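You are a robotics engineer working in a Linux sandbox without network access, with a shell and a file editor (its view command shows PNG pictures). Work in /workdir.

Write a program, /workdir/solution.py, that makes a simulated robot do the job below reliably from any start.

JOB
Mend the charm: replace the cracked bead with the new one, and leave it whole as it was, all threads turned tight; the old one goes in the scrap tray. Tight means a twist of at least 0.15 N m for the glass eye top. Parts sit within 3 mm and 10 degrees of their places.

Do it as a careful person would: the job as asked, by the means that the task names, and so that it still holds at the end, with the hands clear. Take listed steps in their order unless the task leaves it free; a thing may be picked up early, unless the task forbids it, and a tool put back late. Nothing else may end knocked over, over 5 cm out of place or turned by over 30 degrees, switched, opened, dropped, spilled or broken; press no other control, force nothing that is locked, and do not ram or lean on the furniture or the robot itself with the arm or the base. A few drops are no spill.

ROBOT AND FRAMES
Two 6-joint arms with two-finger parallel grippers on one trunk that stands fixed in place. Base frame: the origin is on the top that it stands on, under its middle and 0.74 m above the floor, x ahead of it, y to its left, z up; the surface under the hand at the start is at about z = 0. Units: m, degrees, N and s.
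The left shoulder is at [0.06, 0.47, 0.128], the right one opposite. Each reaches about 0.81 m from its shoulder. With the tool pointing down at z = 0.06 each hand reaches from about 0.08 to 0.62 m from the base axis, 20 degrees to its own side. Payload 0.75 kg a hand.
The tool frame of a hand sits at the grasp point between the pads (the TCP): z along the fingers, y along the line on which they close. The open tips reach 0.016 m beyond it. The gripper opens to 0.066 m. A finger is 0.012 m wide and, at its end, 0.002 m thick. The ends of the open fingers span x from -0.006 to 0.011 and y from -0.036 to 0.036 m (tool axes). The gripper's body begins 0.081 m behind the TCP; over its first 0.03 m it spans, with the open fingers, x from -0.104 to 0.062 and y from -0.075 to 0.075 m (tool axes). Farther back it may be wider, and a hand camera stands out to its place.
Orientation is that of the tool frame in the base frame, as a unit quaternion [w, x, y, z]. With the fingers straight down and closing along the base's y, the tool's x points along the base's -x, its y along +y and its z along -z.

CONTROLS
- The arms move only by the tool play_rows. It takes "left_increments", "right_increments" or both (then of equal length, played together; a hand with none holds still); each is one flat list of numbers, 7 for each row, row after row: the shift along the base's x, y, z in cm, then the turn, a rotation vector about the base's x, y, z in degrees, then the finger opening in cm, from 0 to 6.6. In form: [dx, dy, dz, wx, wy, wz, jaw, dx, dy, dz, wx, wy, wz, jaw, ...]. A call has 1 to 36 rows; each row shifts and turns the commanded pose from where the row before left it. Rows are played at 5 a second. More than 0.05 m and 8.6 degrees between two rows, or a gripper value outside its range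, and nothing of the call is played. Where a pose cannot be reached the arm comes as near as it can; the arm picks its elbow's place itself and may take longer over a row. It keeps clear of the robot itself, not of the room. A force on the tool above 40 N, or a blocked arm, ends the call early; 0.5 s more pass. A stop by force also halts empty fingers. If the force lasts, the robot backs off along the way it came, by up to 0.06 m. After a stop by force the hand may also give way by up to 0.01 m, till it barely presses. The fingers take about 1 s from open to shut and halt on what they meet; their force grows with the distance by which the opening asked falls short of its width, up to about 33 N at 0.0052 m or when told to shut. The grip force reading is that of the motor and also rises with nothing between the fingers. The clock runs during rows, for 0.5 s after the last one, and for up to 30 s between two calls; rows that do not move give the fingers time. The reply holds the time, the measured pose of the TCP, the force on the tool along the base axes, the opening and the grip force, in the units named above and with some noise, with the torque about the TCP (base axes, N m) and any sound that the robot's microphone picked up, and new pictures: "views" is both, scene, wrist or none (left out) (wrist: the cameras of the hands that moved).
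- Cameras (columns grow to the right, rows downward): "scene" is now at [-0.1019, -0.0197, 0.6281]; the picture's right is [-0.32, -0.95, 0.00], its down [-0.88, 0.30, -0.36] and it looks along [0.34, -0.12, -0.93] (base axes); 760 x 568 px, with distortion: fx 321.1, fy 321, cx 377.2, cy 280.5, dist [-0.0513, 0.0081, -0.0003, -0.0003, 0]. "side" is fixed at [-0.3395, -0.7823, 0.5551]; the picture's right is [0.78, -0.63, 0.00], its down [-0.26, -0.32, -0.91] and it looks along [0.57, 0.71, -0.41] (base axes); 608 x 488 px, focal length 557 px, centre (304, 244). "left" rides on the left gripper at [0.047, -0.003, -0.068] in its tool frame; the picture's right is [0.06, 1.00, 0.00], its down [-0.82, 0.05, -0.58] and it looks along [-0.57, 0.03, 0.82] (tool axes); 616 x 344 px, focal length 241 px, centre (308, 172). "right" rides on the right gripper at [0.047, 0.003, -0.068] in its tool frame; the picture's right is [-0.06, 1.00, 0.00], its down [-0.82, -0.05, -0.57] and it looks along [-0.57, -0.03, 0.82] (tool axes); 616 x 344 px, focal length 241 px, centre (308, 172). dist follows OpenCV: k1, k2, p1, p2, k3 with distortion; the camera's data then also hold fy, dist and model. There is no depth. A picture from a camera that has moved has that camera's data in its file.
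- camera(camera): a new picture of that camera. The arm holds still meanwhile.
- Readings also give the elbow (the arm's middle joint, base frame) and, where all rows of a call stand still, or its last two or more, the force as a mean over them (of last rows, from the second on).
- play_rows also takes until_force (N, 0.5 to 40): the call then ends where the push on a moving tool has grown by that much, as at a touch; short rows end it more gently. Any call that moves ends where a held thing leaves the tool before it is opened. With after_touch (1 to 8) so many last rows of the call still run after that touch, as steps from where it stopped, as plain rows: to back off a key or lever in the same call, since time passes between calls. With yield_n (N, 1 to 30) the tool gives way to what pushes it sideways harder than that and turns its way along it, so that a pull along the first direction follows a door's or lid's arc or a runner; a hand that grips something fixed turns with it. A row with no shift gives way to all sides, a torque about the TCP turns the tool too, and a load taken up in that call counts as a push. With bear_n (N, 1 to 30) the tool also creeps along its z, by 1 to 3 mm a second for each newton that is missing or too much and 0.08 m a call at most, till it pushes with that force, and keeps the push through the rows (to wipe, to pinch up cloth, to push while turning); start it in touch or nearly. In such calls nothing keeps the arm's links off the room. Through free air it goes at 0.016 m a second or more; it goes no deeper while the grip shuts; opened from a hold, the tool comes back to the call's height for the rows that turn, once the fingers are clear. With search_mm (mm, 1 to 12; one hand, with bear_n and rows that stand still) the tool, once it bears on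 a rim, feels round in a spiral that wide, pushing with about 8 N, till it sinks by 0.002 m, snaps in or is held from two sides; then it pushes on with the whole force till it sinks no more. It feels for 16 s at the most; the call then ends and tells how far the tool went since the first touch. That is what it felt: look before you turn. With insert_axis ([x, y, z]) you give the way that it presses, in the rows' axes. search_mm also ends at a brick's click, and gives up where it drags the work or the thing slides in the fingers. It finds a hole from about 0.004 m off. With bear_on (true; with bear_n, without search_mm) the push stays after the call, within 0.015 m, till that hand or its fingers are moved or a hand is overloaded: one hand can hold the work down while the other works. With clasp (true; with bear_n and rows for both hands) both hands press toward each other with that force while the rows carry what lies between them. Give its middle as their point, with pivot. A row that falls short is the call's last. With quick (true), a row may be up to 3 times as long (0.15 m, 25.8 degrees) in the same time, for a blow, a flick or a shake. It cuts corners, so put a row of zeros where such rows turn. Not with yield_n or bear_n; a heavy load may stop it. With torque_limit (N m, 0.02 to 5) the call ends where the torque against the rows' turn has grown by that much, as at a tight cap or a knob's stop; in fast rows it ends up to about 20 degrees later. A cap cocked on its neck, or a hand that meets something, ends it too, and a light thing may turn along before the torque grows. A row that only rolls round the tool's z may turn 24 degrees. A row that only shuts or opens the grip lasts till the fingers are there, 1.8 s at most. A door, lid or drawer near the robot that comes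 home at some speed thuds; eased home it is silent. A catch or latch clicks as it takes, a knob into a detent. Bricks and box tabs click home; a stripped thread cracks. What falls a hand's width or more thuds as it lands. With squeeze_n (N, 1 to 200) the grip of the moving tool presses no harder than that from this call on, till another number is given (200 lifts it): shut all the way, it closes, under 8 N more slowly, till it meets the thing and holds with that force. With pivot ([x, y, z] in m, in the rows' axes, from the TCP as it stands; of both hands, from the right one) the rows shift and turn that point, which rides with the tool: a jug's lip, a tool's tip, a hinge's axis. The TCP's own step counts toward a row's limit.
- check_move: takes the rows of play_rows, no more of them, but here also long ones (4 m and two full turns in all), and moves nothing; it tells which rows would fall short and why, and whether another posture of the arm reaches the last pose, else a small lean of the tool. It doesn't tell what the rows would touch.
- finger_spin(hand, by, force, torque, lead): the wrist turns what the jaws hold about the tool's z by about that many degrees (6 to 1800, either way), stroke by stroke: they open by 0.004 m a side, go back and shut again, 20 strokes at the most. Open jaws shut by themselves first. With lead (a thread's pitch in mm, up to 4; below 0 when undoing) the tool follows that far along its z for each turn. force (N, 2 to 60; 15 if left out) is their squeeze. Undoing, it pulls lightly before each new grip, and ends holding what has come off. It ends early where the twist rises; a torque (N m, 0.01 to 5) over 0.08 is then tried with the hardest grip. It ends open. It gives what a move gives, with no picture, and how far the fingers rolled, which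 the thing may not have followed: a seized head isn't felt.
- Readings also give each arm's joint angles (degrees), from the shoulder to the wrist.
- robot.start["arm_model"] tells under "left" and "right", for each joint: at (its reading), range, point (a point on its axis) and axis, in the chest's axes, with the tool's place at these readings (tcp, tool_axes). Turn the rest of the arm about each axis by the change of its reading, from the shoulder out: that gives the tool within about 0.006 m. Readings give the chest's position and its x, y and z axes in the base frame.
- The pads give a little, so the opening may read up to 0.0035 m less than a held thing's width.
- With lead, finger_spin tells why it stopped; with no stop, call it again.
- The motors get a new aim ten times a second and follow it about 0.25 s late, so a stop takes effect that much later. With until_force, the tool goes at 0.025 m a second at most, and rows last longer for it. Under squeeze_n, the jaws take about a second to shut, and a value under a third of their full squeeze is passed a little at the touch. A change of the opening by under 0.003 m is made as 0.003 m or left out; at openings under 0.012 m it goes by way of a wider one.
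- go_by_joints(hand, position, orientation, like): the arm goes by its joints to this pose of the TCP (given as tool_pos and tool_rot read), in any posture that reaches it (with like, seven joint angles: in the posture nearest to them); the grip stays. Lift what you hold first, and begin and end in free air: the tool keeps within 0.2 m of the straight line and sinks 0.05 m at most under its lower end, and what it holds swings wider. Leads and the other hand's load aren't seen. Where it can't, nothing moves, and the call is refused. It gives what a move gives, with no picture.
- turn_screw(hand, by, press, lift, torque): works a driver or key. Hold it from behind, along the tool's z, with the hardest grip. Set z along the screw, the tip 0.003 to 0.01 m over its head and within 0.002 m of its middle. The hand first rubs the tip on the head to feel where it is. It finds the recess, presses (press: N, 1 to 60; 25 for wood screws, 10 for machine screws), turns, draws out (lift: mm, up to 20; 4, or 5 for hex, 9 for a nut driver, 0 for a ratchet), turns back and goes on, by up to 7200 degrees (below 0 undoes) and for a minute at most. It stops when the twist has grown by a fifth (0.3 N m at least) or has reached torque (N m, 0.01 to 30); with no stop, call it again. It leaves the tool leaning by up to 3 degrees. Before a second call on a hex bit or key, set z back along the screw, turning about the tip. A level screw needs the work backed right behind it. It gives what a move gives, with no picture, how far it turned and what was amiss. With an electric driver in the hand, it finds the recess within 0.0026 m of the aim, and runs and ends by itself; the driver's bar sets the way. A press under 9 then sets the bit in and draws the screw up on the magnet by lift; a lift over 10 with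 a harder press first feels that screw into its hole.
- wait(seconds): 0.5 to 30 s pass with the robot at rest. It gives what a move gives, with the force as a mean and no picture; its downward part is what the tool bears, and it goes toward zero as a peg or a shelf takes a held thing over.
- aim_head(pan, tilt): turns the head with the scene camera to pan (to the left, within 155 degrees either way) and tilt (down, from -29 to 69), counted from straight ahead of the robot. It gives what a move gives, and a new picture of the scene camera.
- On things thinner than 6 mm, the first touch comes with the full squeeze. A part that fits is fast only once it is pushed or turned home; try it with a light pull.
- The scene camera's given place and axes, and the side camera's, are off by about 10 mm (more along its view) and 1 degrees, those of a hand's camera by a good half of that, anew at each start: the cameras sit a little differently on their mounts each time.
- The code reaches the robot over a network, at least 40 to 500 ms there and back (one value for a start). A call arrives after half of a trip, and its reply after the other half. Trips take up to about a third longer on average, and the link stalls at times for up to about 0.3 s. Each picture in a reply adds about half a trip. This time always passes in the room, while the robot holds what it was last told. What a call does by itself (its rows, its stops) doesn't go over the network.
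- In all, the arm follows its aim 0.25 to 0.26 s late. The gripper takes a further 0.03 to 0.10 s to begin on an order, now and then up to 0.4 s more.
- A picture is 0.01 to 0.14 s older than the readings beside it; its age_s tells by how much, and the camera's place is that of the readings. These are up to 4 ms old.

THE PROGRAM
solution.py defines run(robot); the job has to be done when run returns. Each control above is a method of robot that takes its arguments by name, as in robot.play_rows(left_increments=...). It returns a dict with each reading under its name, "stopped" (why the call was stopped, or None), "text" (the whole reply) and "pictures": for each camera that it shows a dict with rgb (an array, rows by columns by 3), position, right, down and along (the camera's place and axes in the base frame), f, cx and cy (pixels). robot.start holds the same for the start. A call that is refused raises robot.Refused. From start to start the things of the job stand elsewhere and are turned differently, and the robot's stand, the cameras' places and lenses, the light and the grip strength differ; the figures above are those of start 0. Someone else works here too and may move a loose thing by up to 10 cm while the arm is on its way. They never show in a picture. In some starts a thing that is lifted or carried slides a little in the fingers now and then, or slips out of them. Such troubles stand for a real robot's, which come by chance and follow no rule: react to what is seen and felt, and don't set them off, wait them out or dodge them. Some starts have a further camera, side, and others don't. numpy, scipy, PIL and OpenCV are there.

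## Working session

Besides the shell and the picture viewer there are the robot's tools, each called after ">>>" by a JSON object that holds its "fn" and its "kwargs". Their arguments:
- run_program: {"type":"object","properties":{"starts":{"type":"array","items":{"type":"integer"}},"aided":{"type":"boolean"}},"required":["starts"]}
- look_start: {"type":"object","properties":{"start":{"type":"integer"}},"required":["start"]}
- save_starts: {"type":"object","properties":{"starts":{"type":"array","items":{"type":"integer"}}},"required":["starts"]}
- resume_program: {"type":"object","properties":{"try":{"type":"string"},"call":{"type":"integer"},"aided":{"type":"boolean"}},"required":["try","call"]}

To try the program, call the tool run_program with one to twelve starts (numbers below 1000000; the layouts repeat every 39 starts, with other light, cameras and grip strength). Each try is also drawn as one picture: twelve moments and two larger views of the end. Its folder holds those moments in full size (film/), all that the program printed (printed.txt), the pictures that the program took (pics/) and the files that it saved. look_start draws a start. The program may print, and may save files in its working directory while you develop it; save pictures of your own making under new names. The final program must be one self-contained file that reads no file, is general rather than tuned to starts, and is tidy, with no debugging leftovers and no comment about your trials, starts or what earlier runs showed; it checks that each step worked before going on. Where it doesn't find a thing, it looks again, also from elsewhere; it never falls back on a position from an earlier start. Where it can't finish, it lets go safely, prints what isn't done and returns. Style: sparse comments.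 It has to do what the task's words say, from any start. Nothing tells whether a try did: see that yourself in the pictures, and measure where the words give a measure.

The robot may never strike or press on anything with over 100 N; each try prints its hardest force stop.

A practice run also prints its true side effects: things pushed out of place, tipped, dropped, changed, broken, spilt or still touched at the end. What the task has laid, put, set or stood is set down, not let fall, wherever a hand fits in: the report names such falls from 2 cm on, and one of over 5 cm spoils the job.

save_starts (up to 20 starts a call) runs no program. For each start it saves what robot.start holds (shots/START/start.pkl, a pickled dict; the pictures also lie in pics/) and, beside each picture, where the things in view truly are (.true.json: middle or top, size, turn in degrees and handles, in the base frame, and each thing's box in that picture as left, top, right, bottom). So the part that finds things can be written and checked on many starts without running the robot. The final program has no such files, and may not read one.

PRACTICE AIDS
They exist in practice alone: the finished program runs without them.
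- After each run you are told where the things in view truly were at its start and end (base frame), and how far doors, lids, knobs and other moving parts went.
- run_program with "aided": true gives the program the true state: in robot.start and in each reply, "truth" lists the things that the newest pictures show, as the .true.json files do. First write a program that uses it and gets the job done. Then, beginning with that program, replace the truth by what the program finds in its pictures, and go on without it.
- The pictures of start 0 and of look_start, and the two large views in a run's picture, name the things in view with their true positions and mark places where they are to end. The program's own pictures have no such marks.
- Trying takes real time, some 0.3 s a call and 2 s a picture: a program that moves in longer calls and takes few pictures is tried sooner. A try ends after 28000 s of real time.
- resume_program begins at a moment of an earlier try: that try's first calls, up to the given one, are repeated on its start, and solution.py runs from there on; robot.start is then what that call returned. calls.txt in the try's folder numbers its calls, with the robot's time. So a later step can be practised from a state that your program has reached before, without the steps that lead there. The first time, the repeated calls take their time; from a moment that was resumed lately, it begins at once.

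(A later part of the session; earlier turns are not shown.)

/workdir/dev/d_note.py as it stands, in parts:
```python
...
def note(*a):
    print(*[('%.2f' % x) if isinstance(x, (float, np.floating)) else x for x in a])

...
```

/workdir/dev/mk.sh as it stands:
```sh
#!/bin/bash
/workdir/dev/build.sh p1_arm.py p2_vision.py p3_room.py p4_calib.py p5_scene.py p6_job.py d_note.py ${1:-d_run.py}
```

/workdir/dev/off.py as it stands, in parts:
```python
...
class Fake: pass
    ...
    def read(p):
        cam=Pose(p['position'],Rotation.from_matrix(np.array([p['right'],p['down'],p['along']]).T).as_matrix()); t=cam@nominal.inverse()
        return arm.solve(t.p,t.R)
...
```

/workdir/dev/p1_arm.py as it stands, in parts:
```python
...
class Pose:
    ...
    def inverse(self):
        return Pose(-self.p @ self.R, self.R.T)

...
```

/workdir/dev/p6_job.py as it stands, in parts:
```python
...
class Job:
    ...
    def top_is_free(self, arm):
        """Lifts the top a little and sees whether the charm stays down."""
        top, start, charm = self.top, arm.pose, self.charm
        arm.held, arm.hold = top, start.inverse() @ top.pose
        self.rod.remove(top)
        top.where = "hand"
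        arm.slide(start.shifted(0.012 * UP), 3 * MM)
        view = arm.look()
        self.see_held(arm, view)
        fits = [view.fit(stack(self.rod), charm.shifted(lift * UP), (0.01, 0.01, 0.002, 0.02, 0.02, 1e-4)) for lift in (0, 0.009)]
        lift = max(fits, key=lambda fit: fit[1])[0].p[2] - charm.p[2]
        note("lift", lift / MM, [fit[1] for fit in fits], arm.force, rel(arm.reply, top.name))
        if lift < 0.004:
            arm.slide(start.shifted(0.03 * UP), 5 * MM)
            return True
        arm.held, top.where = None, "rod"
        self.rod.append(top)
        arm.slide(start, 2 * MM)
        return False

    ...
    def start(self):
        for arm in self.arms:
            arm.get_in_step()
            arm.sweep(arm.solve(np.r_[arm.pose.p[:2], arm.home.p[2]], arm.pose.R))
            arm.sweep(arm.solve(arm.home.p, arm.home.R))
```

```bash
cd /workdir && cat dev/p2_vision.py
```

```text
# ---------------------------------------------------------------- shapes

def lathe(profile):
    """Points of a turned body; the profile is (height, radius) in mm."""
    ring = heading(np.arange(72) * 5 * DEG)
    return np.vstack([radius * ring + height * UP for height, radius in profile]) * MM


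def ball(radius, height):
    angles = np.linspace(-1, 1, 19) * np.arcsin(height / 2 / radius)
    return lathe(zip(radius * np.sin(angles), radius * np.cos(angles)))


def drum(radius, height, bevel):
    half = height / 2
    return lathe([(-half, radius - bevel), (bevel - half, radius), (half - bevel, radius), (half, radius - bevel)])


def raised(pieces, height):
    return [(colour, points + height * UP) for colour, points in pieces]


# Convex pieces of a finger at y > 0, with the jaws shut.
TIP = np.array([[12.2, 8.24, 0], [9.4, 0, 15.8], [-1.0, 0, 15.8], [-9.9, 2.35, -10]]) * MM
FINGER = [np.array(piece) * MM for piece in (
    [[9.4, 0, 15.8], [-1, 0, 15.8], [12.2, 8.5, 0], [15, 19, -16], [14.5, 2.5, -16], [-12, 2.8, -16], [-10, 19, -16]],
    [[15, 19, -16], [14.5, 2.5, -16], [-12, 2.8, -16], [22, 50, -40], [22, 5, -50], [-24, 5, -50], [-20, 50, -50]])]

BASE = [("foot", lathe([(0, 43), (2, 45), (14, 45), (18.5, 39)])),
        ("brass", lathe([(18.5, 15.8), (20.5, 15.8), (28, 9)])),
        ("violet", ball(17.1, 31) + 43.3 * MM * UP),
        ("brass", drum(11, 12, 2.2) + 65 * MM * UP)]
ROD_RADIUS, ROD_TOP = 2.5, 147
MOUTH = 13.3 * MM


class Part:
    """A loose part. Its frame sits where it is gripped, z along its bore."""

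    def __init__(self, name, pieces, seat, width, below, above, depth):
        self.name, self.pieces, self.colour = name, pieces, pieces[-1][0]
        self.seat, self.width, self.below, self.above = seat * MM, width * MM, below * MM, above * MM
        self.round, self.flat = self.colour == "teal", self.colour == "blue"
        self.grip = np.array([0 if self.flat else 3, 0, depth]) * MM
        self.gape = self.width + 0.018
        self.points = np.vstack([points[::3] for _, points in pieces])
        self.where, self.pose, self.last = "rod", None, None

    def standing(self, place, yaw=0.0):
        return Pose(np.r_[place[:2], self.below], turn_z(yaw))

    def resting(self, place):
        """The poses in which it can have come to rest on the table."""
        yaws = np.arange(0, 180, 20) * DEG
        if self.flat:
            return [self.standing(place, yaw) for yaw in yaws]
        lying = [Pose(np.r_[place[:2], self.width / 2], turn_z(yaw) @ turn([90 * DEG, 0, 0])) for yaw in yaws]
        return [self.standing(place)] + ([] if self.round else lying)

    def extent(self, R, direction):
        """How far the part, turned so, reaches from its middle along a direction."""
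        return (np.einsum("...i,...ij->...j", direction, R) @ self.points.T).max(-1)


def make_parts():
    bead = [("teal", ball(16.05, 29))]
    spacer = [("white", drum(12, 12, 2.4))]
    carnelian = [("orange", lathe([(z, 12 - 3.5 * abs(z / 13) ** 2.6) for z in np.linspace(-13, 13, 9)]))]
    top = [("brass", lathe([(-37, 8.9), (-25, 8.9), (-20, 4.6)])),
           ("blue", drum(22, 11.8, 2.7)[:, [0, 2, 1]])]
    return (Part("cracked bead", bead, 85.4, 32, 14.5, 14.5, 8), Part("new bead", bead, 85.4, 32, 14.5, 14.5, 8),
            Part("white spacer", spacer, 106, 24, 6, 6, 12.5), Part("carnelian bead", carnelian, 125, 24, 13, 13, 12),
            Part("glass eye top", top, 175, 44, 37, 22, 8))


# ---------------------------------------------------------------- pictures

class View:
    """A picture with the pose of its camera."""

    def __init__(self, picture, pose=None):
        axes = np.array([picture["right"], picture["down"], picture["along"]]).T
        self.pose = pose or Pose(picture["position"], axes)
        self.image = picture["rgb"].astype(np.float32)
        self.focal = np.array([picture["f"], picture.get("fy", picture["f"])])
        self.centre = np.array([picture["cx"], picture["cy"]]) - 0.5
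        self.bulge = picture.get("dist", [0, 0])[:2]
        self.hidden = np.zeros(self.image.shape[:2], np.uint8)
        self._colours = None

    def project(self, points):
        local = (points - self.pose.p) @ self.pose.R
        flat = local[..., :2] / np.maximum(local[..., 2:], 0.005)
        r2 = np.minimum(np.sum(flat ** 2, -1, keepdims=True), 3)
        return flat * (1 + self.bulge[0] * r2 + self.bulge[1] * r2 ** 2) * self.focal + self.centre

    def ray(self, pixels):
        seen = flat = (np.asarray(pixels, float) - self.centre) / self.focal
        for _ in range(8):
            r2 = np.sum(flat ** 2, -1, keepdims=True)
            flat = seen / (1 + self.bulge[0] * r2 + self.bulge[1] * r2 ** 2)
        return unit(np.concatenate([flat, np.ones_like(flat[..., :1])], -1) @ self.pose.R.T)

    def at_height(self, pixels, height):
        ray = self.ray(pixels)
        return self.pose.p + ray * ((height - self.pose.p[2]) / np.minimum(ray[..., 2:], -0.01))

    def paint(self, mask, points, value=1, rim=0):
        hull = np.round(cv2.convexHull(self.project(points).astype(np.float32)) * 8).astype(np.int32)
        cv2.fillConvexPoly(mask, hull, value, shift=3)
        if rim:
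            cv2.polylines(mask, [hull], True, value, 2 * rim + 1, shift=3)

    def cover(self, points):
        self.paint(self.hidden, points, rim=3)

    def inside(self, pixels, border=3):
        return np.all((pixels >= border) & (pixels < np.array(self.hidden.shape[::-1]) - border - 1), -1)

    def sample(self, layer, pixels):
        pixels = np.asarray(pixels, np.float32)
        return cv2.remap(layer, pixels[..., 0], pixels[..., 1], cv2.INTER_LINEAR, borderMode=cv2.BORDER_REPLICATE)

    @property
    def colours(self):
        if self._colours is None:
            self._colours = sort_colours(self.image)
        return self._colours

    def edges(self, pixels, normals, reach):
        """Distance along each normal to the clearest edge, and its contrast."""
        steps = np.arange(-reach - 1.5, reach + 1.51, 0.5)
        lines = pixels[:, None] + steps[:, None] * normals[:, None]
        along = normals[:, None, ::-1] * [-1, 1]
        shades = sum(self.sample(self.image, lines + k * along) for k in (-1, 0, 1)) / 3
        slope, steps = norm(shades[:, 2:] - shades[:, :-2]), steps[1:-1]
        best = (slope * np.exp(-0.5 * (steps / reach) ** 2))[:, 2:-2].argmax(1) + 2
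        near = np.take_along_axis(slope, best[:, None] + np.arange(-2, 3), 1)
        weight = np.maximum(near - 0.4 * near[:, 2:3], 0) + 1e-6
        return steps[best] + weight @ np.arange(-1, 1.1, 0.5) / weight.sum(1), near[:, 2]

    def outline(self, points, spacing):
        """Points on a convex body's outline, with their outward normals in the picture."""
        pixels = self.project(points)
        order = cv2.convexHull(pixels.astype(np.float32), returnPoints=False)[:, 0]
        after = np.roll(order, -1)
        sides = pixels[after] - pixels[order]
        ends = np.r_[0, np.cumsum(norm(sides))]
        marks = np.arange(0, ends[-1], max(min(spacing, ends[-1] / 24), ends[-1] / 300))
        k = np.searchsorted(ends, marks, "right") - 1
        share = ((marks - ends[k]) / norm(sides)[k])[:, None]
        normals = unit(sides[k])[:, ::-1] * [1, -1]
        return points[order[k]] * (1 - share) + points[after[k]] * share, normals

    def front_to_back(self, pieces, pose):
        level = pose.inverse()(self.pose.p)[2]
        gaps = [abs(np.clip(level, points[:, 2].min(), points[:, 2].max()) - level) for _, points in pieces]
        return [(pieces[i][0], pose(pieces[i][1])) for i in np.argsort(gaps, kind="stable")]

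    def contour(self, pieces, pose):
        """The visible outline of a stack of convex pieces."""
        hidden, found = self.hidden.copy(), []
        for colour, points in self.front_to_back(pieces, pose):
            spots, normals = self.outline(points, 3)
            pixels = self.project(spots)
            seen = self.inside(pixels) & (colour != "unknown")
            seen[seen] = hidden[tuple(np.round(pixels[seen]).astype(int).T[::-1])] == 0
            found.append(np.c_[spots, normals][seen])
            self.paint(hidden, points, rim=1)
        found = np.vstack(found)
        return found[:, :3], found[:, 3:]

    def regions(self, pieces, pose):
        """The visible area of each colour of the body, and the whole of it."""
        labels = np.zeros_like(self.hidden)
        names = sorted({colour for colour, _ in pieces})
        for colour, points in self.front_to_back(pieces, pose)[::-1]:
            self.paint(labels, points, names.index(colour) + 1)
        return {name: (labels == k + 1) & (self.hidden == 0) for k, name in enumerate(names)}, labels > 0

    def likeness(self, pieces, pose):
        """For each visible colour of the body, the share of its area that has that colour."""
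        regions, _ = self.regions(pieces, pose)
        return {name: float(self.colours[name][area].mean()) for name, area in regions.items()
                if name in self.colours and area.sum() > 25}

    def shift_onto(self, pieces, pose, reach):
        """Shifts the body across the picture to where its colours are."""
        regions, whole = self.regions(pieces, pose)
        if not whole.any():
            return pose
        x, y, w, h = cv2.boundingRect(cv2.dilate(whole.astype(np.uint8), np.ones((11, 11))))
        score = np.zeros((2 * reach + 1, 2 * reach + 1))
        for name, area in regions.items():
            if name in self.colours and area.sum() > 10:
                area = area.astype(np.float32)
                pattern = (area - cv2.dilate(area, np.ones((9, 9))) * ~whole) / np.sqrt(area.sum())
                field = np.pad(self.colours[name], reach)[y:y + h + 2 * reach, x:x + w + 2 * reach]
                score += cv2.matchTemplate(field, pattern[y:y + h, x:x + w].astype(np.float32), cv2.TM_CCORR)
        score -= 0.02 * np.abs(score).max() * norm(np.moveaxis(np.indices(score.shape), 0, -1) / reach - 1) + 1e-9
        shift = np.array(np.unravel_index(score.argmax(), score.shape))[::-1] - reach
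        middle = pose(np.mean([points.mean(0) for _, points in pieces], 0))
        depth = (middle - self.pose.p) @ self.pose.axis
        return pose.shifted(self.pose.R[:, :2] @ (shift / self.focal) * depth)

    def fit(self, pieces, pose, spread=(0.01, 0.01, 0.01, 0.1, 0.1, 1e-4), reaches=(6, 4, 3, 2, 2), prior=None):
        """Fits the body's outline to the picture's edges. Gives the pose and the share that fits.

        spread is how far the pose may be from prior: shifts along the base's axes, turns about its own."""
        prior, share = prior or pose, 0.0
        for reach in reaches:
            spots, normals = self.contour(pieces, pose)
            if len(spots) < 12:
                return pose, 0.0
            misses, contrast = self.edges(self.project(spots), normals, reach)
            local = self.pose.inverse()(spots)
            pull = np.c_[normals, -np.sum(normals * local[:, :2], 1) / local[:, 2]]
            pull = pull * self.focal[0] / local[:, 2:] @ self.pose.R.T
            slope = np.c_[pull, np.cross(spots - pose.p, pull) @ pose.R]
            stiffness = 1 / np.square(spread)
            back = np.r_[prior.p - pose.p, turn_vector(pose.R.T @ prior.R)]
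            step = np.zeros(6)
            for k in range(6):
                scale = 0.2 * reach * (2 if k < 2 else 1)
                weight = np.clip(contrast / 25, 0, 1) / (1 + ((misses - slope @ step) / scale) ** 2)
                step = np.linalg.solve(slope.T * weight @ slope + np.diag(stiffness),
                                       slope.T @ (weight * misses) + stiffness * back)
            pose = Pose(pose.p + step[:3], pose.R @ turn(step[3:]))
            share = np.mean((np.abs(misses - slope @ step) < 0.8) & (contrast > 8))
        return pose, share

    def best_fit(self, pieces, poses, reach, spread):
        """Fits the body from each of several poses and gives the best result."""
        fits = [self.fit(pieces, self.shift_onto(pieces, pose, reach) if reach else pose, spread) for pose in poses]
        return max(fits, key=lambda fit: fit[1])

    def turns(self, place):
        """The likeliest poses of the top, whose disc shows at this place."""
        R = Rotation.random(3000, 1).as_matrix()
        ring = heading(np.arange(-45, 226, 22.5) * DEG)[:, [0, 2, 1]]
        marks = [("blue", ring * 0.0185, 1), ("blue", ring * 0.028, -1), ("blue", ring * 0.008, -0.3),
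                 ("brass", np.outer([-0.027, -0.031, -0.035], UP), 0.6)]
        score = sum(weight * self.sample(self.colours[name], self.project(place + points @ np.swapaxes(R, 1, 2))).mean(1)
                    for name, points, weight in marks)
        return [Pose(place, R[k]) for k in np.argsort(-score)[:12]]

    def spots(self, colour, width, height):
        """Where at this height there are patches of a colour and about this wide, the likeliest first."""
        mask = (self.colours[colour] > 0.5) & (self.hidden == 0)
        _, _, stats, middles = cv2.connectedComponentsWithStats(mask.astype(np.uint8))
        places = self.at_height(middles[1:], height)
        radius = width / 2 * self.focal[0] / ((places - self.pose.p) @ self.pose.axis)
        odd = np.abs(np.log(stats[1:, 4] / (np.pi * radius ** 2))) + np.abs(np.log(stats[1:, 2:4].max(1) / (2 * radius)))
        return [places[k] for k in np.argsort(odd) if odd[k] < 1.8]

    def bore(self, centre):
        """The direction from a teal bead's centre to the mouth of its bore, if that shows."""
        inner = np.zeros_like(self.hidden)
        self.paint(inner, ball(15, 29.9) + centre)
        inner = (inner > 0) & (self.hidden == 0)
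        if inner.sum() < 200:
            return None
        green = cv2.GaussianBlur(self.image[..., 1], (0, 0), 0.7)
        darkness = (0.6 * np.median(green[inner]) - green) * inner
        count, labels, stats, _ = cv2.connectedComponentsWithStats((darkness > 0).astype(np.uint8))
        if count < 2:
            return None
        hole = labels == 1 + np.argmax([darkness[labels == k].sum() for k in range(1, count)])
        if hole.sum() < 0.012 * inner.sum() or green[hole].min() > 0.42 * np.median(green[inner]):
            return None
        ray = self.ray(np.argwhere(hole).mean(0)[::-1])
        nearest = self.pose.p + ray * ((centre - self.pose.p) @ ray) - centre
        return unit(nearest - ray * np.sqrt(max(MOUTH ** 2 - nearest @ nearest, 0)))


def ramp(value, low, high):
    return np.clip((value - low) / (high - low), 0, 1).astype(np.float32)


def sort_colours(image):
    """Maps, from 0 to 1, of where each colour is. The pale ones are told by comparison with the table."""
    smooth = cv2.GaussianBlur(image, (0, 0), 0.8) / 255
    hue, tint, light = np.moveaxis(cv2.cvtColor(smooth, cv2.COLOR_RGB2HSV), -1, 0)

    def band(middle, width, least):
        return ((np.abs((hue - middle + 180) % 360 - 180) < width) & (tint > least) & (light > 0.1)).astype(np.float32)

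    beige = (band(45, 22, 0.07) > 0) & (tint < 0.42) & (light > 0.3)
    relative = smooth / np.median(smooth[beige] if beige.sum() > 500 else smooth.reshape(-1, 3), 0) + 0.02
    red, green, blue = np.moveaxis(relative, -1, 0)
    return {"violet": band(285, 28, 0.28), "teal": band(170, 24, 0.25), "orange": band(14, 12, 0.58),
            "blue": band(230, 18, 0.45), "brass": band(40, 12, 0.55),
            "red": ramp(red / green, 1.4, 1.7),
            "foot": ramp(red, 0.7, 0.55) * (tint < 0.4) * (light > 0.12), "dark": ramp(red, 0.62, 0.45),
            "white": ramp(blue / red, 1.03, 1.1) * ramp(red, 0.55, 0.7) * (tint < 0.3),
            "wood": ramp((red - blue) + 0.5 * (red - 1), 0.05, 0.2) * ramp(green, 0.85, 0.95),
            "table": ((np.abs(red - blue) < 0.14) & (red > 0.65)).astype(np.float32)}


def fit_camera(camera, picture, opening):
    """Corrects a hand camera's pose in the tool from the edges of the open fingertips."""
    corners = np.array([(TIP + [0, opening / 2, 0]) * [1, side, 1] for side in (-1, 1)])
    spots, ahead = [], []
    for corner, side in zip(corners, (-1, 1)):
        for k, count in enumerate((14, 8, 18)):
            line = np.linspace(corner[k], corner[k + 1], count + 4)[2:-2]
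            spots.append(line)
            ahead.append(line + side * (corner[k + 1] - corner[k]) * 0.01)
    spots, ahead = np.vstack(spots), np.vstack(ahead)

    def moved(x):
        view.pose = Pose(camera.p + x[:3], turn(x[3:]) @ camera.R)
        pixels = view.project(spots)
        return pixels, unit(view.project(ahead) - pixels)[:, ::-1] * [-1, 1]

    view = View(picture)
    grey = cv2.GaussianBlur(view.image.max(2), (0, 0), 1.2)
    shifts = np.mgrid[-40:41, -40:41].reshape(2, -1).T[:, None]
    best = (-1, None)
    for nearer in np.arange(-20, 21, 2.5) * MM:
        pixels, normals = moved(np.r_[camera.axis * nearer, 0, 0, 0])
        outer, inner = (view.sample(grey, pixels + shifts + k * normals) for k in (2.5, -2.5))
        score = np.clip((outer - inner) / (outer + inner + 20), -0.3, 0.3).mean(1)
        depth = view.pose.inverse()(spots)[:, 2].mean()
        if score.max() > best[0]:
            best = score.max(), view.pose.p - camera.p - camera.R[:, :2] @ (shifts[score.argmax(), 0] / view.focal) * depth
    x = np.r_[best[1], 0, 0, 0]
    for reach in (4, 2, 2):
        pixels, normals = moved(x)
        found = pixels + normals * view.edges(pixels, normals, reach)[0][:, None]

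        def misfit(x):
            return np.r_[np.sum((moved(x)[0] - found) * normals, 1) / 0.3, x[:3] / 0.01, x[3:] / 0.003]

        x = least_squares(misfit, x, loss="cauchy", x_scale=0.003).x
    share = np.mean(np.abs(misfit(x)[:-6]) < 2.5)
    return view.pose, share
```

```bash
cd /workdir && cat dev/p3_room.py dev/p4_calib.py dev/p5_scene.py dev/d_note.py dev/d_run.py dev/build.sh dev/off.py dev/t_scene.py
```

```text
# ---------------------------------------------------------------- the room

def post(place, radius, height):
    ring = heading(np.arange(8) * 45 * DEG) * radius * 1.06 + place * [1, 1, 0]
    return np.vstack([ring, ring + height * UP])


def block(length, width, height):
    return np.array([[x * length / 2, y * width / 2, z * height] for x in (-1, 1) for y in (-1, 1) for z in (0, 1)])


TRAY = block(0.12, 0.10, 0.026)
BOARD = block(0.19, 0.124, 0.012)
LEAFLET = np.array([[x * 0.21, y, z] for x in (-1, 1) for y, z in ((-0.0965, 0), (0, 0.265), (0.0965, 0))])

# Balls (x, y, z, radius) that fill a finger, and the rest of the hand.
FINGER_BALLS = np.array([[4, 2, 11, 5], [3, 5, 0, 9], [2, 12, -20, 15], [0, 22, -50, 25]]) * MM
HAND_BALLS = np.array([[x, y, -109, 29] for x in (-22, 32) for y in (-50, 0, 50)]
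                      + [[-78, 0, -107, 28], [52, 0, -76, 22], [0, 0, -150, 45], [0, 0, -200, 45]]) * MM


class Room:
    """The things to keep clear of, and ways between them."""

    def __init__(self, arms):
        self.solids = {"table": np.array([[0.0, 0.0, 1.0, 0.0]])}
        origin = np.zeros(3)
        self.put("mast foot", post(origin, 0.052, 0.09))
        self.put("mast", np.vstack([post(origin, 0.03, 0) + end for end in ([0, 0, 0.07], [-0.17, 0, 0.62])]))
        for arm in arms:
            self.put(arm.side + " plate", post(arm.shoulder, 0.105, 0.02))
            self.put(arm.side + " tail", block(0.14, 0.11, 0.08) + arm.shoulder * [1, 1, 0] - [0.14, 0, 0])
            self.put(arm.side + " shoulder", post(arm.shoulder, 0.075, 0.16))

    def put(self, name, points):
        self.solids[name] = np.unique(ConvexHull(points).equations.round(6), axis=0)

    def remove(self, name):
        self.solids.pop(name, None)

    def gap(self, points, skip=()):
        return np.min([(points @ planes[:, :3].T + planes[:, 3]).max(-1)
                       for name, planes in self.solids.items() if name not in skip], 0)

    def clearance(self, arm, q, skip=(), opening=None, load=True):
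        """The least distance of hand, forearm and load from the room, for each posture."""
        finger = FINGER_BALLS + [0, (opening or max(arm.opening, 0.01)) / 2, 0, 0]
        balls = [HAND_BALLS, finger, finger * [1, -1, 1, 1]]
        if arm.held and load:
            balls += [np.r_[arm.hold(z * UP), arm.held.width / 2][None] for z in (0, 0.012 - arm.held.below)]
        balls = np.vstack(balls)
        elbow, wrist, tcp, R = arm.links(np.atleast_2d(q))
        hand = self.gap(tcp[:, None] + balls[:, :3] @ np.swapaxes(R, 1, 2), skip) - balls[:, 3]
        forearm = self.gap(np.linspace(wrist, elbow, 5)[1:4], (arm.side + " shoulder", *skip)) - 0.04
        return np.minimum(hand.min(1), forearm.min(0))

    def route(self, arm, goal):
        """Postures to pass on the way to the goal."""
        nodes = [arm.q, goal]
        for q in nodes[:2]:
            pose = arm.forward(q)
            bearing, distance = arm.bearing(pose.p), arm.distance(pose.p)
            nodes += [arm.solve(pose.p + way * far, pose.R) for way in (UP, -pose.axis) for far in (0.03, 0.07, 0.14)]
            for radius, height in [(distance - 0.06, 0.2), (distance - 0.06, 0.28), (0.3, 0.2), (0.25, 0.33), (0.4, 0.33)]:
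                place = arm.shoulder * [1, 1, 0] + max(radius, 0.22) * heading(bearing) + height * UP
                nodes.append(np.r_[arm.solve(place, downward(bearing))[:5], q[5]])
        nodes = np.array(nodes)
        gaps = self.clearance(arm, nodes)
        margin = min(0.02, gaps[0] - 0.002, gaps[1] - 0.002)
        usable = (gaps > margin) & (arm.slack(nodes) > 0)
        usable[:2] = True
        nodes = nodes[usable]
        costs = norm((nodes[:, None] - nodes) * [0.5, 0.5, 0.3, 0.2, 0.2, 0.02]) + 0.05
        checked = set()
        while True:
            lengths, before = dijkstra(costs, indices=0, return_predecessors=True)
            if not np.isfinite(lengths[1]):
                raise Trouble("there is no free way")
            path = [1]
            while path[0]:
                path.insert(0, before[path[0]])
            legs = [leg for leg in zip(path, path[1:]) if leg not in checked]
            if not legs:
                return nodes[path[1:]]
            for a, b in legs:
                checked.add((a, b))
                way = np.linspace(nodes[a], nodes[b], 40)
                tcp = arm.links(way)[2]
                ends = [gaps[k] - 0.002 + 0.1 * norm(tcp - tcp[-k]) for k in (0, 1) if k in (a, b)]
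                if np.any(self.clearance(arm, way) < np.min([np.full(40, 0.02), *ends], 0)):
                    costs[a, b] = 0

    def travel(self, arm, goal):
        for q in self.route(arm, arm.solve(goal.p, goal.R)):
            if not arm.sweep(q):
                raise Trouble("the arm was stopped on its way")
            arm.get_in_step()


# ---------------------------------------------------------------- calibration

def stack(parts):
    """The pieces of the charm with these parts on its rod."""
    pieces, height = list(BASE), 0.071
    for part in parts:
        pieces += raised(part.pieces, part.seat)
        height = part.seat + part.above
    if height < ROD_TOP * MM:
        pieces.append(("brass", lathe([(height / MM, ROD_RADIUS), (ROD_TOP, ROD_RADIUS)])))
    else:
        pieces[-1] = ("unknown", ball(24.5, 48) + (parts[-1].seat + 2 * MM) * UP)
    return pieces


def fit_joints(arm, mount, sights, guess, doubt):
    """Finds joint offsets and the camera's tilt that make all sights show one upright charm."""
    tips, middle = np.array([0.004, 0, 0.01]), 0.09 * UP
    reads = np.array([read for read, _ in sights])
    points = np.array([seen(middle) for _, seen in sights])
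    axes = np.array([seen.axis for _, seen in sights])

    def camera(x):
        return Pose(tips, turn(x[6:9])) @ Pose(-tips) @ mount

    def misfit(x):
        _, _, p, R = arm.links(reads + x[:6])
        places = p + np.einsum("kij,kj->ki", R, camera(x)(points)) - np.r_[x[9:], 0] - middle
        leans = R @ camera(x).R @ axes[..., None]
        return np.r_[places.ravel() / (0.8 * MM), leans[:, :2].ravel() / (0.4 * DEG),
                     x[:6] / (2 * DEG), x[6:9] / (0.6 * DEG), (x[9:] - guess[:2]) / doubt]

    x = least_squares(misfit, np.r_[arm.offset, np.zeros(3), guess[:2]], loss="soft_l1", x_scale=0.01).x
    arm.offset, arm.camera = x[:6], camera(x)
    return np.r_[x[9:], 0], np.abs(misfit(x)[:5 * len(sights)]).max()


def calibrate(arm, shots, pieces, guess, doubt):
    """Calibrates an arm from pictures of the charm. Gives the charm's place, or None."""
    brightest = dict(shots[0][0], rgb=np.max([picture["rgb"] for picture, _, _ in shots], 0))
    mount, share = fit_camera(arm.camera, brightest, shots[0][2])
    if share < 0.6:
        mount = arm.camera
    arm.camera, place = mount, guess
    for reach in (40, 6):
        sights = []
        for picture, read, opening in shots:
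            view = arm.view(picture, read + arm.offset, opening)
            pose, share = view.fit(pieces, view.shift_onto(pieces, Pose(place), reach), reaches=(8, 6, 4, 3, 2, 2))
            if share > 0.55:
                sights.append((read, view.pose.inverse() @ pose))
        if len(sights) < 3:
            return None
        place, worst = fit_joints(arm, mount, sights, guess, doubt)
        note("joints", arm.offset / DEG, place / MM, worst)
    return place if worst < 8 else None


# ---------------------------------------------------------------- the view from the head

def grid(xs, ys, z=0.0):
    return np.array([[x, y, z] for x in xs for y in ys])


def rim(length, width, z, count=7):
    """Points round a rectangle."""
    steps = np.linspace(-0.45, 0.45, count)
    return np.vstack([grid(steps * length, [-width / 2, width / 2], z), grid([-length / 2, length / 2], steps * width, z)])


def circle(radius, z=0.0):
    return heading(np.arange(12) * 30 * DEG) * radius + z * UP


class Overview(View):
    """A picture of the whole table."""

    def search(self, pattern, places, yaws, step):
        """The pose on the table at which the pattern (layer, points, weight) fits best, and its score."""
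        poses = np.array([[*place[:2], yaw] for place in places for yaw in yaws])
        yaw_step = np.ptp(yaws) / len(yaws)
        around = np.mgrid[-1:2, -1:2, -1:2].reshape(3, -1).T * [step, step, yaw_step]
        for level in range(5):
            scores, axes = 0, np.swapaxes(turn_z(poses[:, 2]), 1, 2)
            for name, points, weight in pattern:
                pixels = self.project(points @ axes + poses[:, None] * [1, 1, 0])
                layer = cv2.GaussianBlur(self.colours[name], (0, 0), max(150 * step / 2 ** level, 0.7))
                column, row = np.moveaxis(np.clip(pixels + 0.5, 0, np.array(layer.shape[::-1]) - 1).astype(int), -1, 0)
                scores = scores + weight * np.mean(layer[row, column] * self.inside(pixels), 1)
            best = poses[np.argsort(-scores)[:30]]
            poses = np.unique((best[:, None] + around / 2 ** (level + 1)).reshape(-1, 3).round(6), axis=0)
        return Pose(best[0] * [1, 1, 0], turn_z(best[0, 2])), scores.max()

    def work_area(self, step):
        return grid(np.arange(-0.2, 0.42, step), np.arange(-0.42, 0.43, step))

    def leaflet(self):
        def face(points):
            up = points[:, 1] / 0.282 + 0.5
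            return np.c_[points[:, 0], 0.0965 * (up - 1), 0.265 * up]

        pattern = [("white", face(rim(0.404, 0.266, 0)), 1), ("white", face(rim(0.44, 0.302, 0)), -1),
                   ("white", face(grid(np.linspace(-0.17, 0.17, 5), [-0.1, -0.02, 0.06])), 0.5),
                   ("dark", face(circle(0.03) + [0.15, -0.08, 0]), 0.3)]
        places = grid(np.arange(-0.6, 0.62, 0.03), np.arange(-0.45, 0.46, 0.03))
        return self.search(pattern, places[norm(places) > 0.25], np.arange(-180, 180, 12) * DEG, 0.03)

    def slab(self, colour, corners):
        length, width, height = np.ptp(corners, axis=0)
        pattern = [(colour, rim(length - 0.012, width - 0.012, height), 1),
                   (colour, rim(length + 0.02, width + 0.02, height), -1)]
        return self.search(pattern, self.work_area(0.02), np.arange(0, 180, 15) * DEG, 0.02)

    def charm(self, parts):
        pattern = [("dark", circle(0.035, 0.017), 1), ("dark", circle(0.056, 0.008), -0.7)]
        for colour, height in [("violet", 0.043)] + [(part.colour, part.seat) for part in parts]:
            if colour != "white":
                self.colours[colour + " near"] = cv2.dilate(self.colours[colour], np.ones((9, 9)))
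                pattern.append((colour + " near", height * UP[None], 0.4))
        places = self.work_area(0.01)
        in_sight = self.sample(self.hidden, self.project(places)[None])[0] == 0
        pose, score = self.search(pattern, places[in_sight], [0.0], 0.01)
        return pose, score / sum(weight for _, _, weight in pattern if weight > 0)

    def bare(self, places, radius):
        """Whether the table is plain and empty round each place."""
        smooth = cv2.GaussianBlur(self.image, (0, 0), 1.1)
        plain = np.abs(smooth - cv2.GaussianBlur(smooth, (0, 0), 4)).max(2) < 0.04 * smooth.max(2)
        room = cv2.distanceTransform((plain * self.colours["table"]).astype(np.uint8), cv2.DIST_L2, 5)
        pixels = self.project(places)
        needed = radius * self.focal[0] / ((places - self.pose.p) @ self.pose.axis)
        return self.inside(pixels) & (self.sample(room, pixels[None])[0] > needed)


import pickle, time
np.set_printoptions(suppress=True, linewidth=200, precision=1)
def note(*a):
    print(*[('%.2f' % x) if isinstance(x, (float, np.floating)) else x for x in a])

def truth(r, n):
    t = r.get('truth') or []; t = t['things'] if isinstance(t, dict) else t
    f = [x for x in t if x['name'] == n and 'centre' in x]
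    return f[0] if f else None

def tr(r, n):
    t = truth(r, n)
    return (t['centre'], t['yaw'], t['tilt']) if t else None

def draw(view, items, name, k=2):
    im = cv2.resize(view.image.astype(np.uint8), None, fx=k, fy=k, interpolation=cv2.INTER_CUBIC)
    for pieces, pose in items:
        spots, _ = view.contour(pieces, pose)
        for a in view.project(spots):
            cv2.circle(im, tuple(np.round(((a + 0.5) * k - 0.5) * 8).astype(int)), 6, (0, 255, 0), -1, shift=3)
    cv2.imwrite(name, im[..., ::-1])

def rel(r, n):
    a, b = truth(r, n), truth(r, 'charm foot')
    if not a or not b: return ''
    return 'TRUE rel %s tilt %.1f yaw %.0f | foot z %.1f tilt %.1f yaw %.0f' % ((np.array(a['centre']) - b['centre']) / MM + [0, 0, 73.5], a['tilt'], a['yaw'], b['centre'][2] / MM - 73.5, b['tilt'], b['yaw'])

class Counted:
    def __init__(self, robot, n=0):
        self.__dict__.update(r=robot, n=n, clock=0, last=robot.start)
    def __getattr__(self, k):
        v = getattr(self.r, k)
        if not callable(v) or k == 'Refused': return v
        def f(**a):
            out = v(**a)
            self.n += 1; self.last = out; self.clock = out.get('clock', self.clock)
            extra = [l for l in out['text'].split('\n') if 'sound' in l.lower() or 'hear' in l.lower()]
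            if out['stopped'] or extra: print('   !! call', self.n, k, out['stopped'], extra)
            return out
        return f
    def __reduce__(self):
        return (int, (self.n,))

LOOKS = []
_look = Arm.look
def look(self):
    v = _look(self)
    LOOKS.append(dict(n=getattr(self.robot, 'n', 0), side=self.side, q=self.q, cam=(self.camera.p, self.camera.R), opening=self.opening, truth=self.reply.get('truth'), held=self.held and self.held.name,
                      pic=dict(self.reply['pictures'][self.side], rgb=cv2.imencode('.png', self.reply['pictures'][self.side]['rgb'])[1])))
    pickle.dump(LOOKS[-1], open('looks.pkl', 'ab'))
    return v
Arm.look = look


import os, traceback, json
def run(robot):
    import sys, types
    sys.modules[Job.__module__] = types.SimpleNamespace(**globals()); sys.modules[Job.__module__].__name__ = Job.__module__
    conf = json.load(open('/workdir/dev/conf.json'))
    if conf.get('state'):
        job = pickle.load(open(conf['state'], 'rb'))
        robot = job.robot = Counted(robot, job.robot)
        for a in job.arms: a.robot = robot
    else:
        robot = Counted(robot)
        job = Job(robot)
        job.start()
    troubles = 0
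    for step in range(conf.get('steps', 80)):
        if job.checked: break
        print('== call', robot.n, 'clock', robot.clock, [(p.name[:4], p.where) for p in job.parts if p.where != 'rod'])
        try: pickle.dump(job, open('state_%d.pkl' % robot.n, 'wb'))
        except Exception as e: print('no pickle', e)
        try:
            job.advance()
        except Trouble as e:
            print('TROUBLE', e, 'at call', robot.n)
            troubles += 1
            if troubles > conf.get('troubles', 0): break
            try: job.back_off()
            except Trouble as e: print('TROUBLE in back_off', e)
    print('END checked', job.checked, 'troubles', troubles, 'clock', robot.clock, 'calls', robot.n)
#!/bin/bash
cd /workdir/dev; cat "$@" > ../solution.py; cd ..; python3 -c "import solution"
import sys,glob,json,pickle,os; sys.path.insert(0,'/workdir')
import solution as S
from solution import *
from PIL import Image
class Fake: pass
def load(f):
    j=json.load(open(f[:-4]+'.json')); j['rgb']=np.array(Image.open(f).convert('RGB')); return j
def setup(run,side):
    n=int(run.split('start')[1]); r=Fake(); r.start=pickle.load(open(f'/workdir/shots/{n}/start.pkl','rb'))
    arm=Arm(r,side); nominal=arm.camera
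    def read(p):
        cam=Pose(p['position'],Rotation.from_matrix(np.array([p['right'],p['down'],p['along']]).T).as_matrix()); t=cam@nominal.inverse()
        return arm.solve(t.p,t.R)
    files=sorted(glob.glob(f'{run}/pics/*_{side}.png'))[1:]
    T=[x for x in json.load(open(f'/workdir/shots/{n}/pics/000_scene.true.json'))['things'] if x['name']=='charm foot'][0]
    c,nw,sp,ca,top=make_parts()
    shots=[(p,read(p),0.0659) for p in map(load,files[:5])]
    keep=S.note; S.note=lambda *a:None
    place=calibrate(arm,shots,stack([c,sp,ca,top]),np.array(T['centre'])*[1,1,0],0.004); S.note=keep
    def view(k,opening):
        p=load(f'{run}/pics/{k:03d}_{side}.png'); return arm.view(p,read(p)+arm.offset,opening)
    return arm,place,view,files
import sys,pickle,json,time; sys.path.insert(0,'/workdir')
from solution import *
cracked, new, spacer, carn, top = make_parts()
for i in (map(int,sys.argv[1:]) if len(sys.argv)>1 else range(40)):
    s=pickle.load(open(f'shots/{i}/start.pkl','rb')); t0=time.time(); v=Overview(s['pictures']['scene'])
    T={}
    for c in ['scene','left','right','side']:
        for x in json.load(open(f'shots/{i}/pics/000_{c}.true.json'))['things']:
            if 'centre' in x: T[x['name']]=x
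    def cmp(n,res,mod=180):
        P,sc=res
        if n not in T: return f'{n[:5]} ?{P.p[0]:.2f},{P.p[1]:.2f} s{sc:.2f}'.ljust(27)
        e=(P.p-T[n]['centre'])[:2]/MM; y=(np.arctan2(P.R[1,0],P.R[0,0])/DEG-T[n]['yaw']+mod/2)%mod-mod/2
        return f'{n[:5]} {e[0]:4.0f},{e[1]:4.0f} y{y:4.0f} s{sc:.2f}'.ljust(27)
    L=v.leaflet(); mask=np.zeros_like(v.hidden)
    if L[1]>0.4: v.paint(mask,L[0](LEAFLET),rim=2)
    off=lambda P: v.sample(mask,v.project(P)[None])[0]==0
    C=v.charm([cracked,spacer,carn,top],off)
    v.paint(mask,post(C[0].p,0.02,0.14))
    b=[p for p in v.spots('teal',0.032,0.02) if off(p[None])[0] and p[0]<0.42 and abs(p[1])<0.45]
    print(f'{i:2d}',cmp('leaflet',L,360),cmp('charm foot',C,1),cmp('scrap tray',v.slab('red',0.12,0.10,0.026)),cmp('bead peg board',v.slab('wood',0.19,0.124,0.012)),len(b),(b[0]-T['new bead']['centre'])[:2]/MM if b else None,'%.1fs'%(time.time()-t0))
```

```bash
cd /workdir && python3 - <<'E'
import re
p='dev/p6_job.py'; s=open(p).read()
s=s.replace("arm.held, arm.hold = top, start.inverse() @ top.pose\n","arm.held, arm.hold, arm.taken = top, start.inverse() @ top.pose, start.R\n")
open(p,'w').write(s)
p='dev/d_note.py'; s=open(p).read()
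s=s.replace("""    print(*[('%.2f' % x) if isinstance(x, (float, np.floating)) else x for x in a])
""","""    with open('log.txt', 'a') as f:
        print(*[('%.2f' % x) if isinstance(x, (float, np.floating)) else x for x in a], file=f)
""")
s=s.replace("print('   !! call'","note('   !! call'")
open(p,'w').write(s)
p='dev/d_run.py'; s=open(p).read()
s=s.replace("print('== call'","note('== call'")
s=s.replace("""            print('TROUBLE', e, 'at call', robot.n)
""","""            print('T', robot.n, e); note('TROUBLE', e, 'at call', robot.n)
""")
s=s.replace("""            except Trouble as e: print('TROUBLE in back_off', e)
""","""            except Trouble as e: print('TROUBLE in back_off', e)
        except Exception as e:
            note(traceback.format_exc()); print('CRASH', repr(e)[:200]); break
""")
open(p,'w').write(s)
E
cat dev/d_run.py; dev/mk.sh; cat runs/016_start0/printed.txt | cut -c1-200 | tail -70; ls runs/016_start0
```

```text
import os, traceback, json
def run(robot):
    import sys, types
    sys.modules[Job.__module__] = types.SimpleNamespace(**globals()); sys.modules[Job.__module__].__name__ = Job.__module__
    conf = json.load(open('/workdir/dev/conf.json'))
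    if conf.get('state'):
        job = pickle.load(open(conf['state'], 'rb'))
        robot = job.robot = Counted(robot, job.robot)
        for a in job.arms: a.robot = robot
    else:
        robot = Counted(robot)
        job = Job(robot)
        job.start()
    troubles = 0
    for step in range(conf.get('steps', 80)):
        if job.checked: break
        note('== call', robot.n, 'clock', robot.clock, [(p.name[:4], p.where) for p in job.parts if p.where != 'rod'])
        try: pickle.dump(job, open('state_%d.pkl' % robot.n, 'wb'))
        except Exception as e: print('no pickle', e)
        try:
            job.advance()
        except Trouble as e:
            print('T', robot.n, e); note('TROUBLE', e, 'at call', robot.n)
            troubles += 1
            if troubles > conf.get('troubles', 0): break
            try: job.back_off()
            except Trouble as e: print('TROUBLE in back_off', e)
        except Exception as e:
            note(traceback.format_exc()); print('CRASH', repr(e)[:200]); break
    print('END checked', job.checked, 'troubles', troubles, 'clock', robot.clock, 'calls', robot.n)
find new bead [array([  24.7, -323.4,   14. ])]
== call 32 clock 66.1 [('new ', 'table')]
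  charm 0 [125.3  16.5   0.9] [ 0.1 -0.2] 0.92
  charm 0 [125.3  16.5   1.2] [ 0.1 -0.2] 0.94
  top -1.41 90.80 0.78
  charm 0 [126.8  16.    1.5] [-0.  -0.1] 0.98
  top -1.71 89.97 0.81
  charm 0 [127.   14.5   1.7] [ 0.1 -0.1] 0.92
  top -1.31 90.28 0.88
  turned True -97.56 [-0.3  2.  18.7] [-24.  -7.  -4.] TRUE rel [  0.    0.  167.5] tilt 0.0 yaw 106 | foot z 0.5 tilt 0.0 yaw -89
  charm 0 [126.4  15.    1.9] [ 0.1 -0.2] 0.92
  top -0.97 -74.01 0.93
  turned True -97.36 [-0.6 -1.5 15.4] [43.  1. -2.] TRUE rel [  0.    0.  167.5] tilt 0.0 yaw -74 | foot z 0.5 tilt 0.0 yaw -89
  charm 0 [126.4  14.3   1.9] [ 0.1 -0.1] 0.91
  top -0.69 105.90 0.87
  turned True -97.32 [ 1.  -1.9 17.1] [42.  1. -2.] TRUE rel [  0.    0.  168.5] tilt 0.0 yaw 106 | foot z 0.5 tilt 0.0 yaw -89
  charm 0 [126.8  14.5   1.7] [-0. -0.] 0.91
  top -0.23 105.92 0.87
  turned True -97.82 [ 1.7 -3.4 16.3] [35.  1.  0.] TRUE rel [ -1.    1.  168.5] tilt 0.0 yaw -74 | foot z 0.5 tilt 0.0 yaw -89
  charm 0 [126.6  14.7   1.9] [ 0.  -0.1] 0.95
  top 0.23 105.92 0.89
  turned True -97.75 [-0.1 -3.1 17.4] [45.  6.  0.] TRUE rel [ -1.    0.  169.5] tilt 0.0 yaw 106 | foot z 0.5 tilt 0.0 yaw -89
  charm 0 [126.9  14.8   2. ] [-0.  -0.1] 0.94
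  top 0.77 105.68 0.88
  turned True -97.47 [-0.4 -2.6 16.7] [60.  6.  0.] TRUE rel [  0.    1.  169.5] tilt 0.0 yaw -74 | foot z 0.5 tilt 0.0 yaw -85
  charm 0 [126.   12.2   1.8] [ 0.1 -0.1] 0.95
  top 0.81 106.17 0.85
  turned True -97.66 [-0.4  2.1 16. ] [-34.   3.  -1.] TRUE rel [  0.    0.  169.5] tilt 0.0 yaw 107 | foot z 0.5 tilt 0.0 yaw -85
  charm 0 [125.7  12.4   1.8] [ 0.1 -0.1] 0.92
  top 1.31 106.57 0.89
  turned True -97.72 [-1.1  5.6 14.1] [-48.  -3.  -5.] TRUE rel [  0.    0.  170.5] tilt 0.0 yaw -74 | foot z 0.5 tilt 0.0 yaw -85
  charm 0 [125.9  12.1   1.6] [ 0.1 -0. ] 0.90
  top 1.68 106.63 0.85
  turned True -97.81 [ 1.9 -4.1 18.9] [60. 23. -4.] TRUE rel [  0.    0.  170.5] tilt 0.0 yaw 106 | foot z 0.5 tilt 0.0 yaw -84
  charm 0 [126.1  11.9   1.8] [0. 0.] 0.92
  top 2.09 -74.37 0.83
  turned True -97.56 [ 1.  -4.1 17.9] [25. 19. -6.] TRUE rel [  0.    0.  170.5] tilt 0.0 yaw -75 | foot z 0.5 tilt 0.0 yaw -84
  charm 0 [125.7  12.5   1.5] [ 0.2 -0.1] 0.92
  top 2.51 105.60 0.90
  turned True -97.32 [-0.5 -1.7 18. ] [51.  2. -3.] TRUE rel [  0.    0.  171.5] tilt 0.0 yaw 106 | foot z 0.5 tilt 0.0 yaw -84
  charm 0 [125.7  12.    1.7] [ 0.2 -0. ] 0.94
  top 2.81 106.31 0.87
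  turned True -97.30 [ 1.  -2.5 16.4] [-4. 13. -9.] TRUE rel [  0.    1.  171.5] tilt 0.0 yaw -75 | foot z 0.5 tilt 0.0 yaw -84
  charm 0 [126.1  12.8   1.8] [-0.  -0.1] 0.94
  top 3.36 106.15 0.86
  turned True -97.37 [ 1.7 -3.1 15.3] [  2.  -7. -10.] TRUE rel [  0.    1.  171.5] tilt 1.0 yaw 106 | foot z 0.5 tilt 0.0 yaw -84
  held glass eye top [0.1 0.  8.8] [-0.5  0.5] 0.91 42.50
lift 0.09 [np.float64(0.8823529411764706), np.float64(0.8654970760233918)] [-0.1  1.6 -2. ] TRUE rel [  0.    3.  184.5] tilt 0.0 yaw 107 | foot z 0.5 tilt 0.0 yaw -84
== call 149 clock 229.4 [('new ', 'table'), ('glas', 'hand')]
Traceback (most recent call last):
  File "solution.py", line 1726, in run
    job.advance()
    ~~~~~~~~~~~^^
  File "solution.py", line 1614, in advance
    self.thread(arm) if self.can_thread(arm) else self.park(arm)
                                                  ~~~~~~~~~^^^^^
  File "solution.py", line 1280, in park
    goal, cost = self.choose_placing(arm, place, 0.05)
                 ~~~~~~~~~~~~~~~~~~~^^^^^^^^^^^^^^^^^^
  File "solution.py", line 1244, in choose_placing
    R, cost = self.placings(arm, askew)
              ~~~~~~~~~~~~~^^^^^^^^^^^^
  File "solution.py", line 1235, in placings
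    return (np.vstack([turn_z(YAWS) @ R for R, _ in options]), np.repeat([cost for _, cost in options], len(YAWS)))
                       ~~~~~~~~~~~~~^~~
ValueError: matmul: Input operand 1 does not have enough dimensions (has 0, gufunc core with signature (n?,k),(k,m?)->(n?,m?) requires 1)
calls.txt
film
film.png
looks.pkl
pics
printed.txt
solution.py
state_149.pkl
state_19.pkl
state_29.pkl
state_32.pkl
state_6.pkl
state_7.pkl
```

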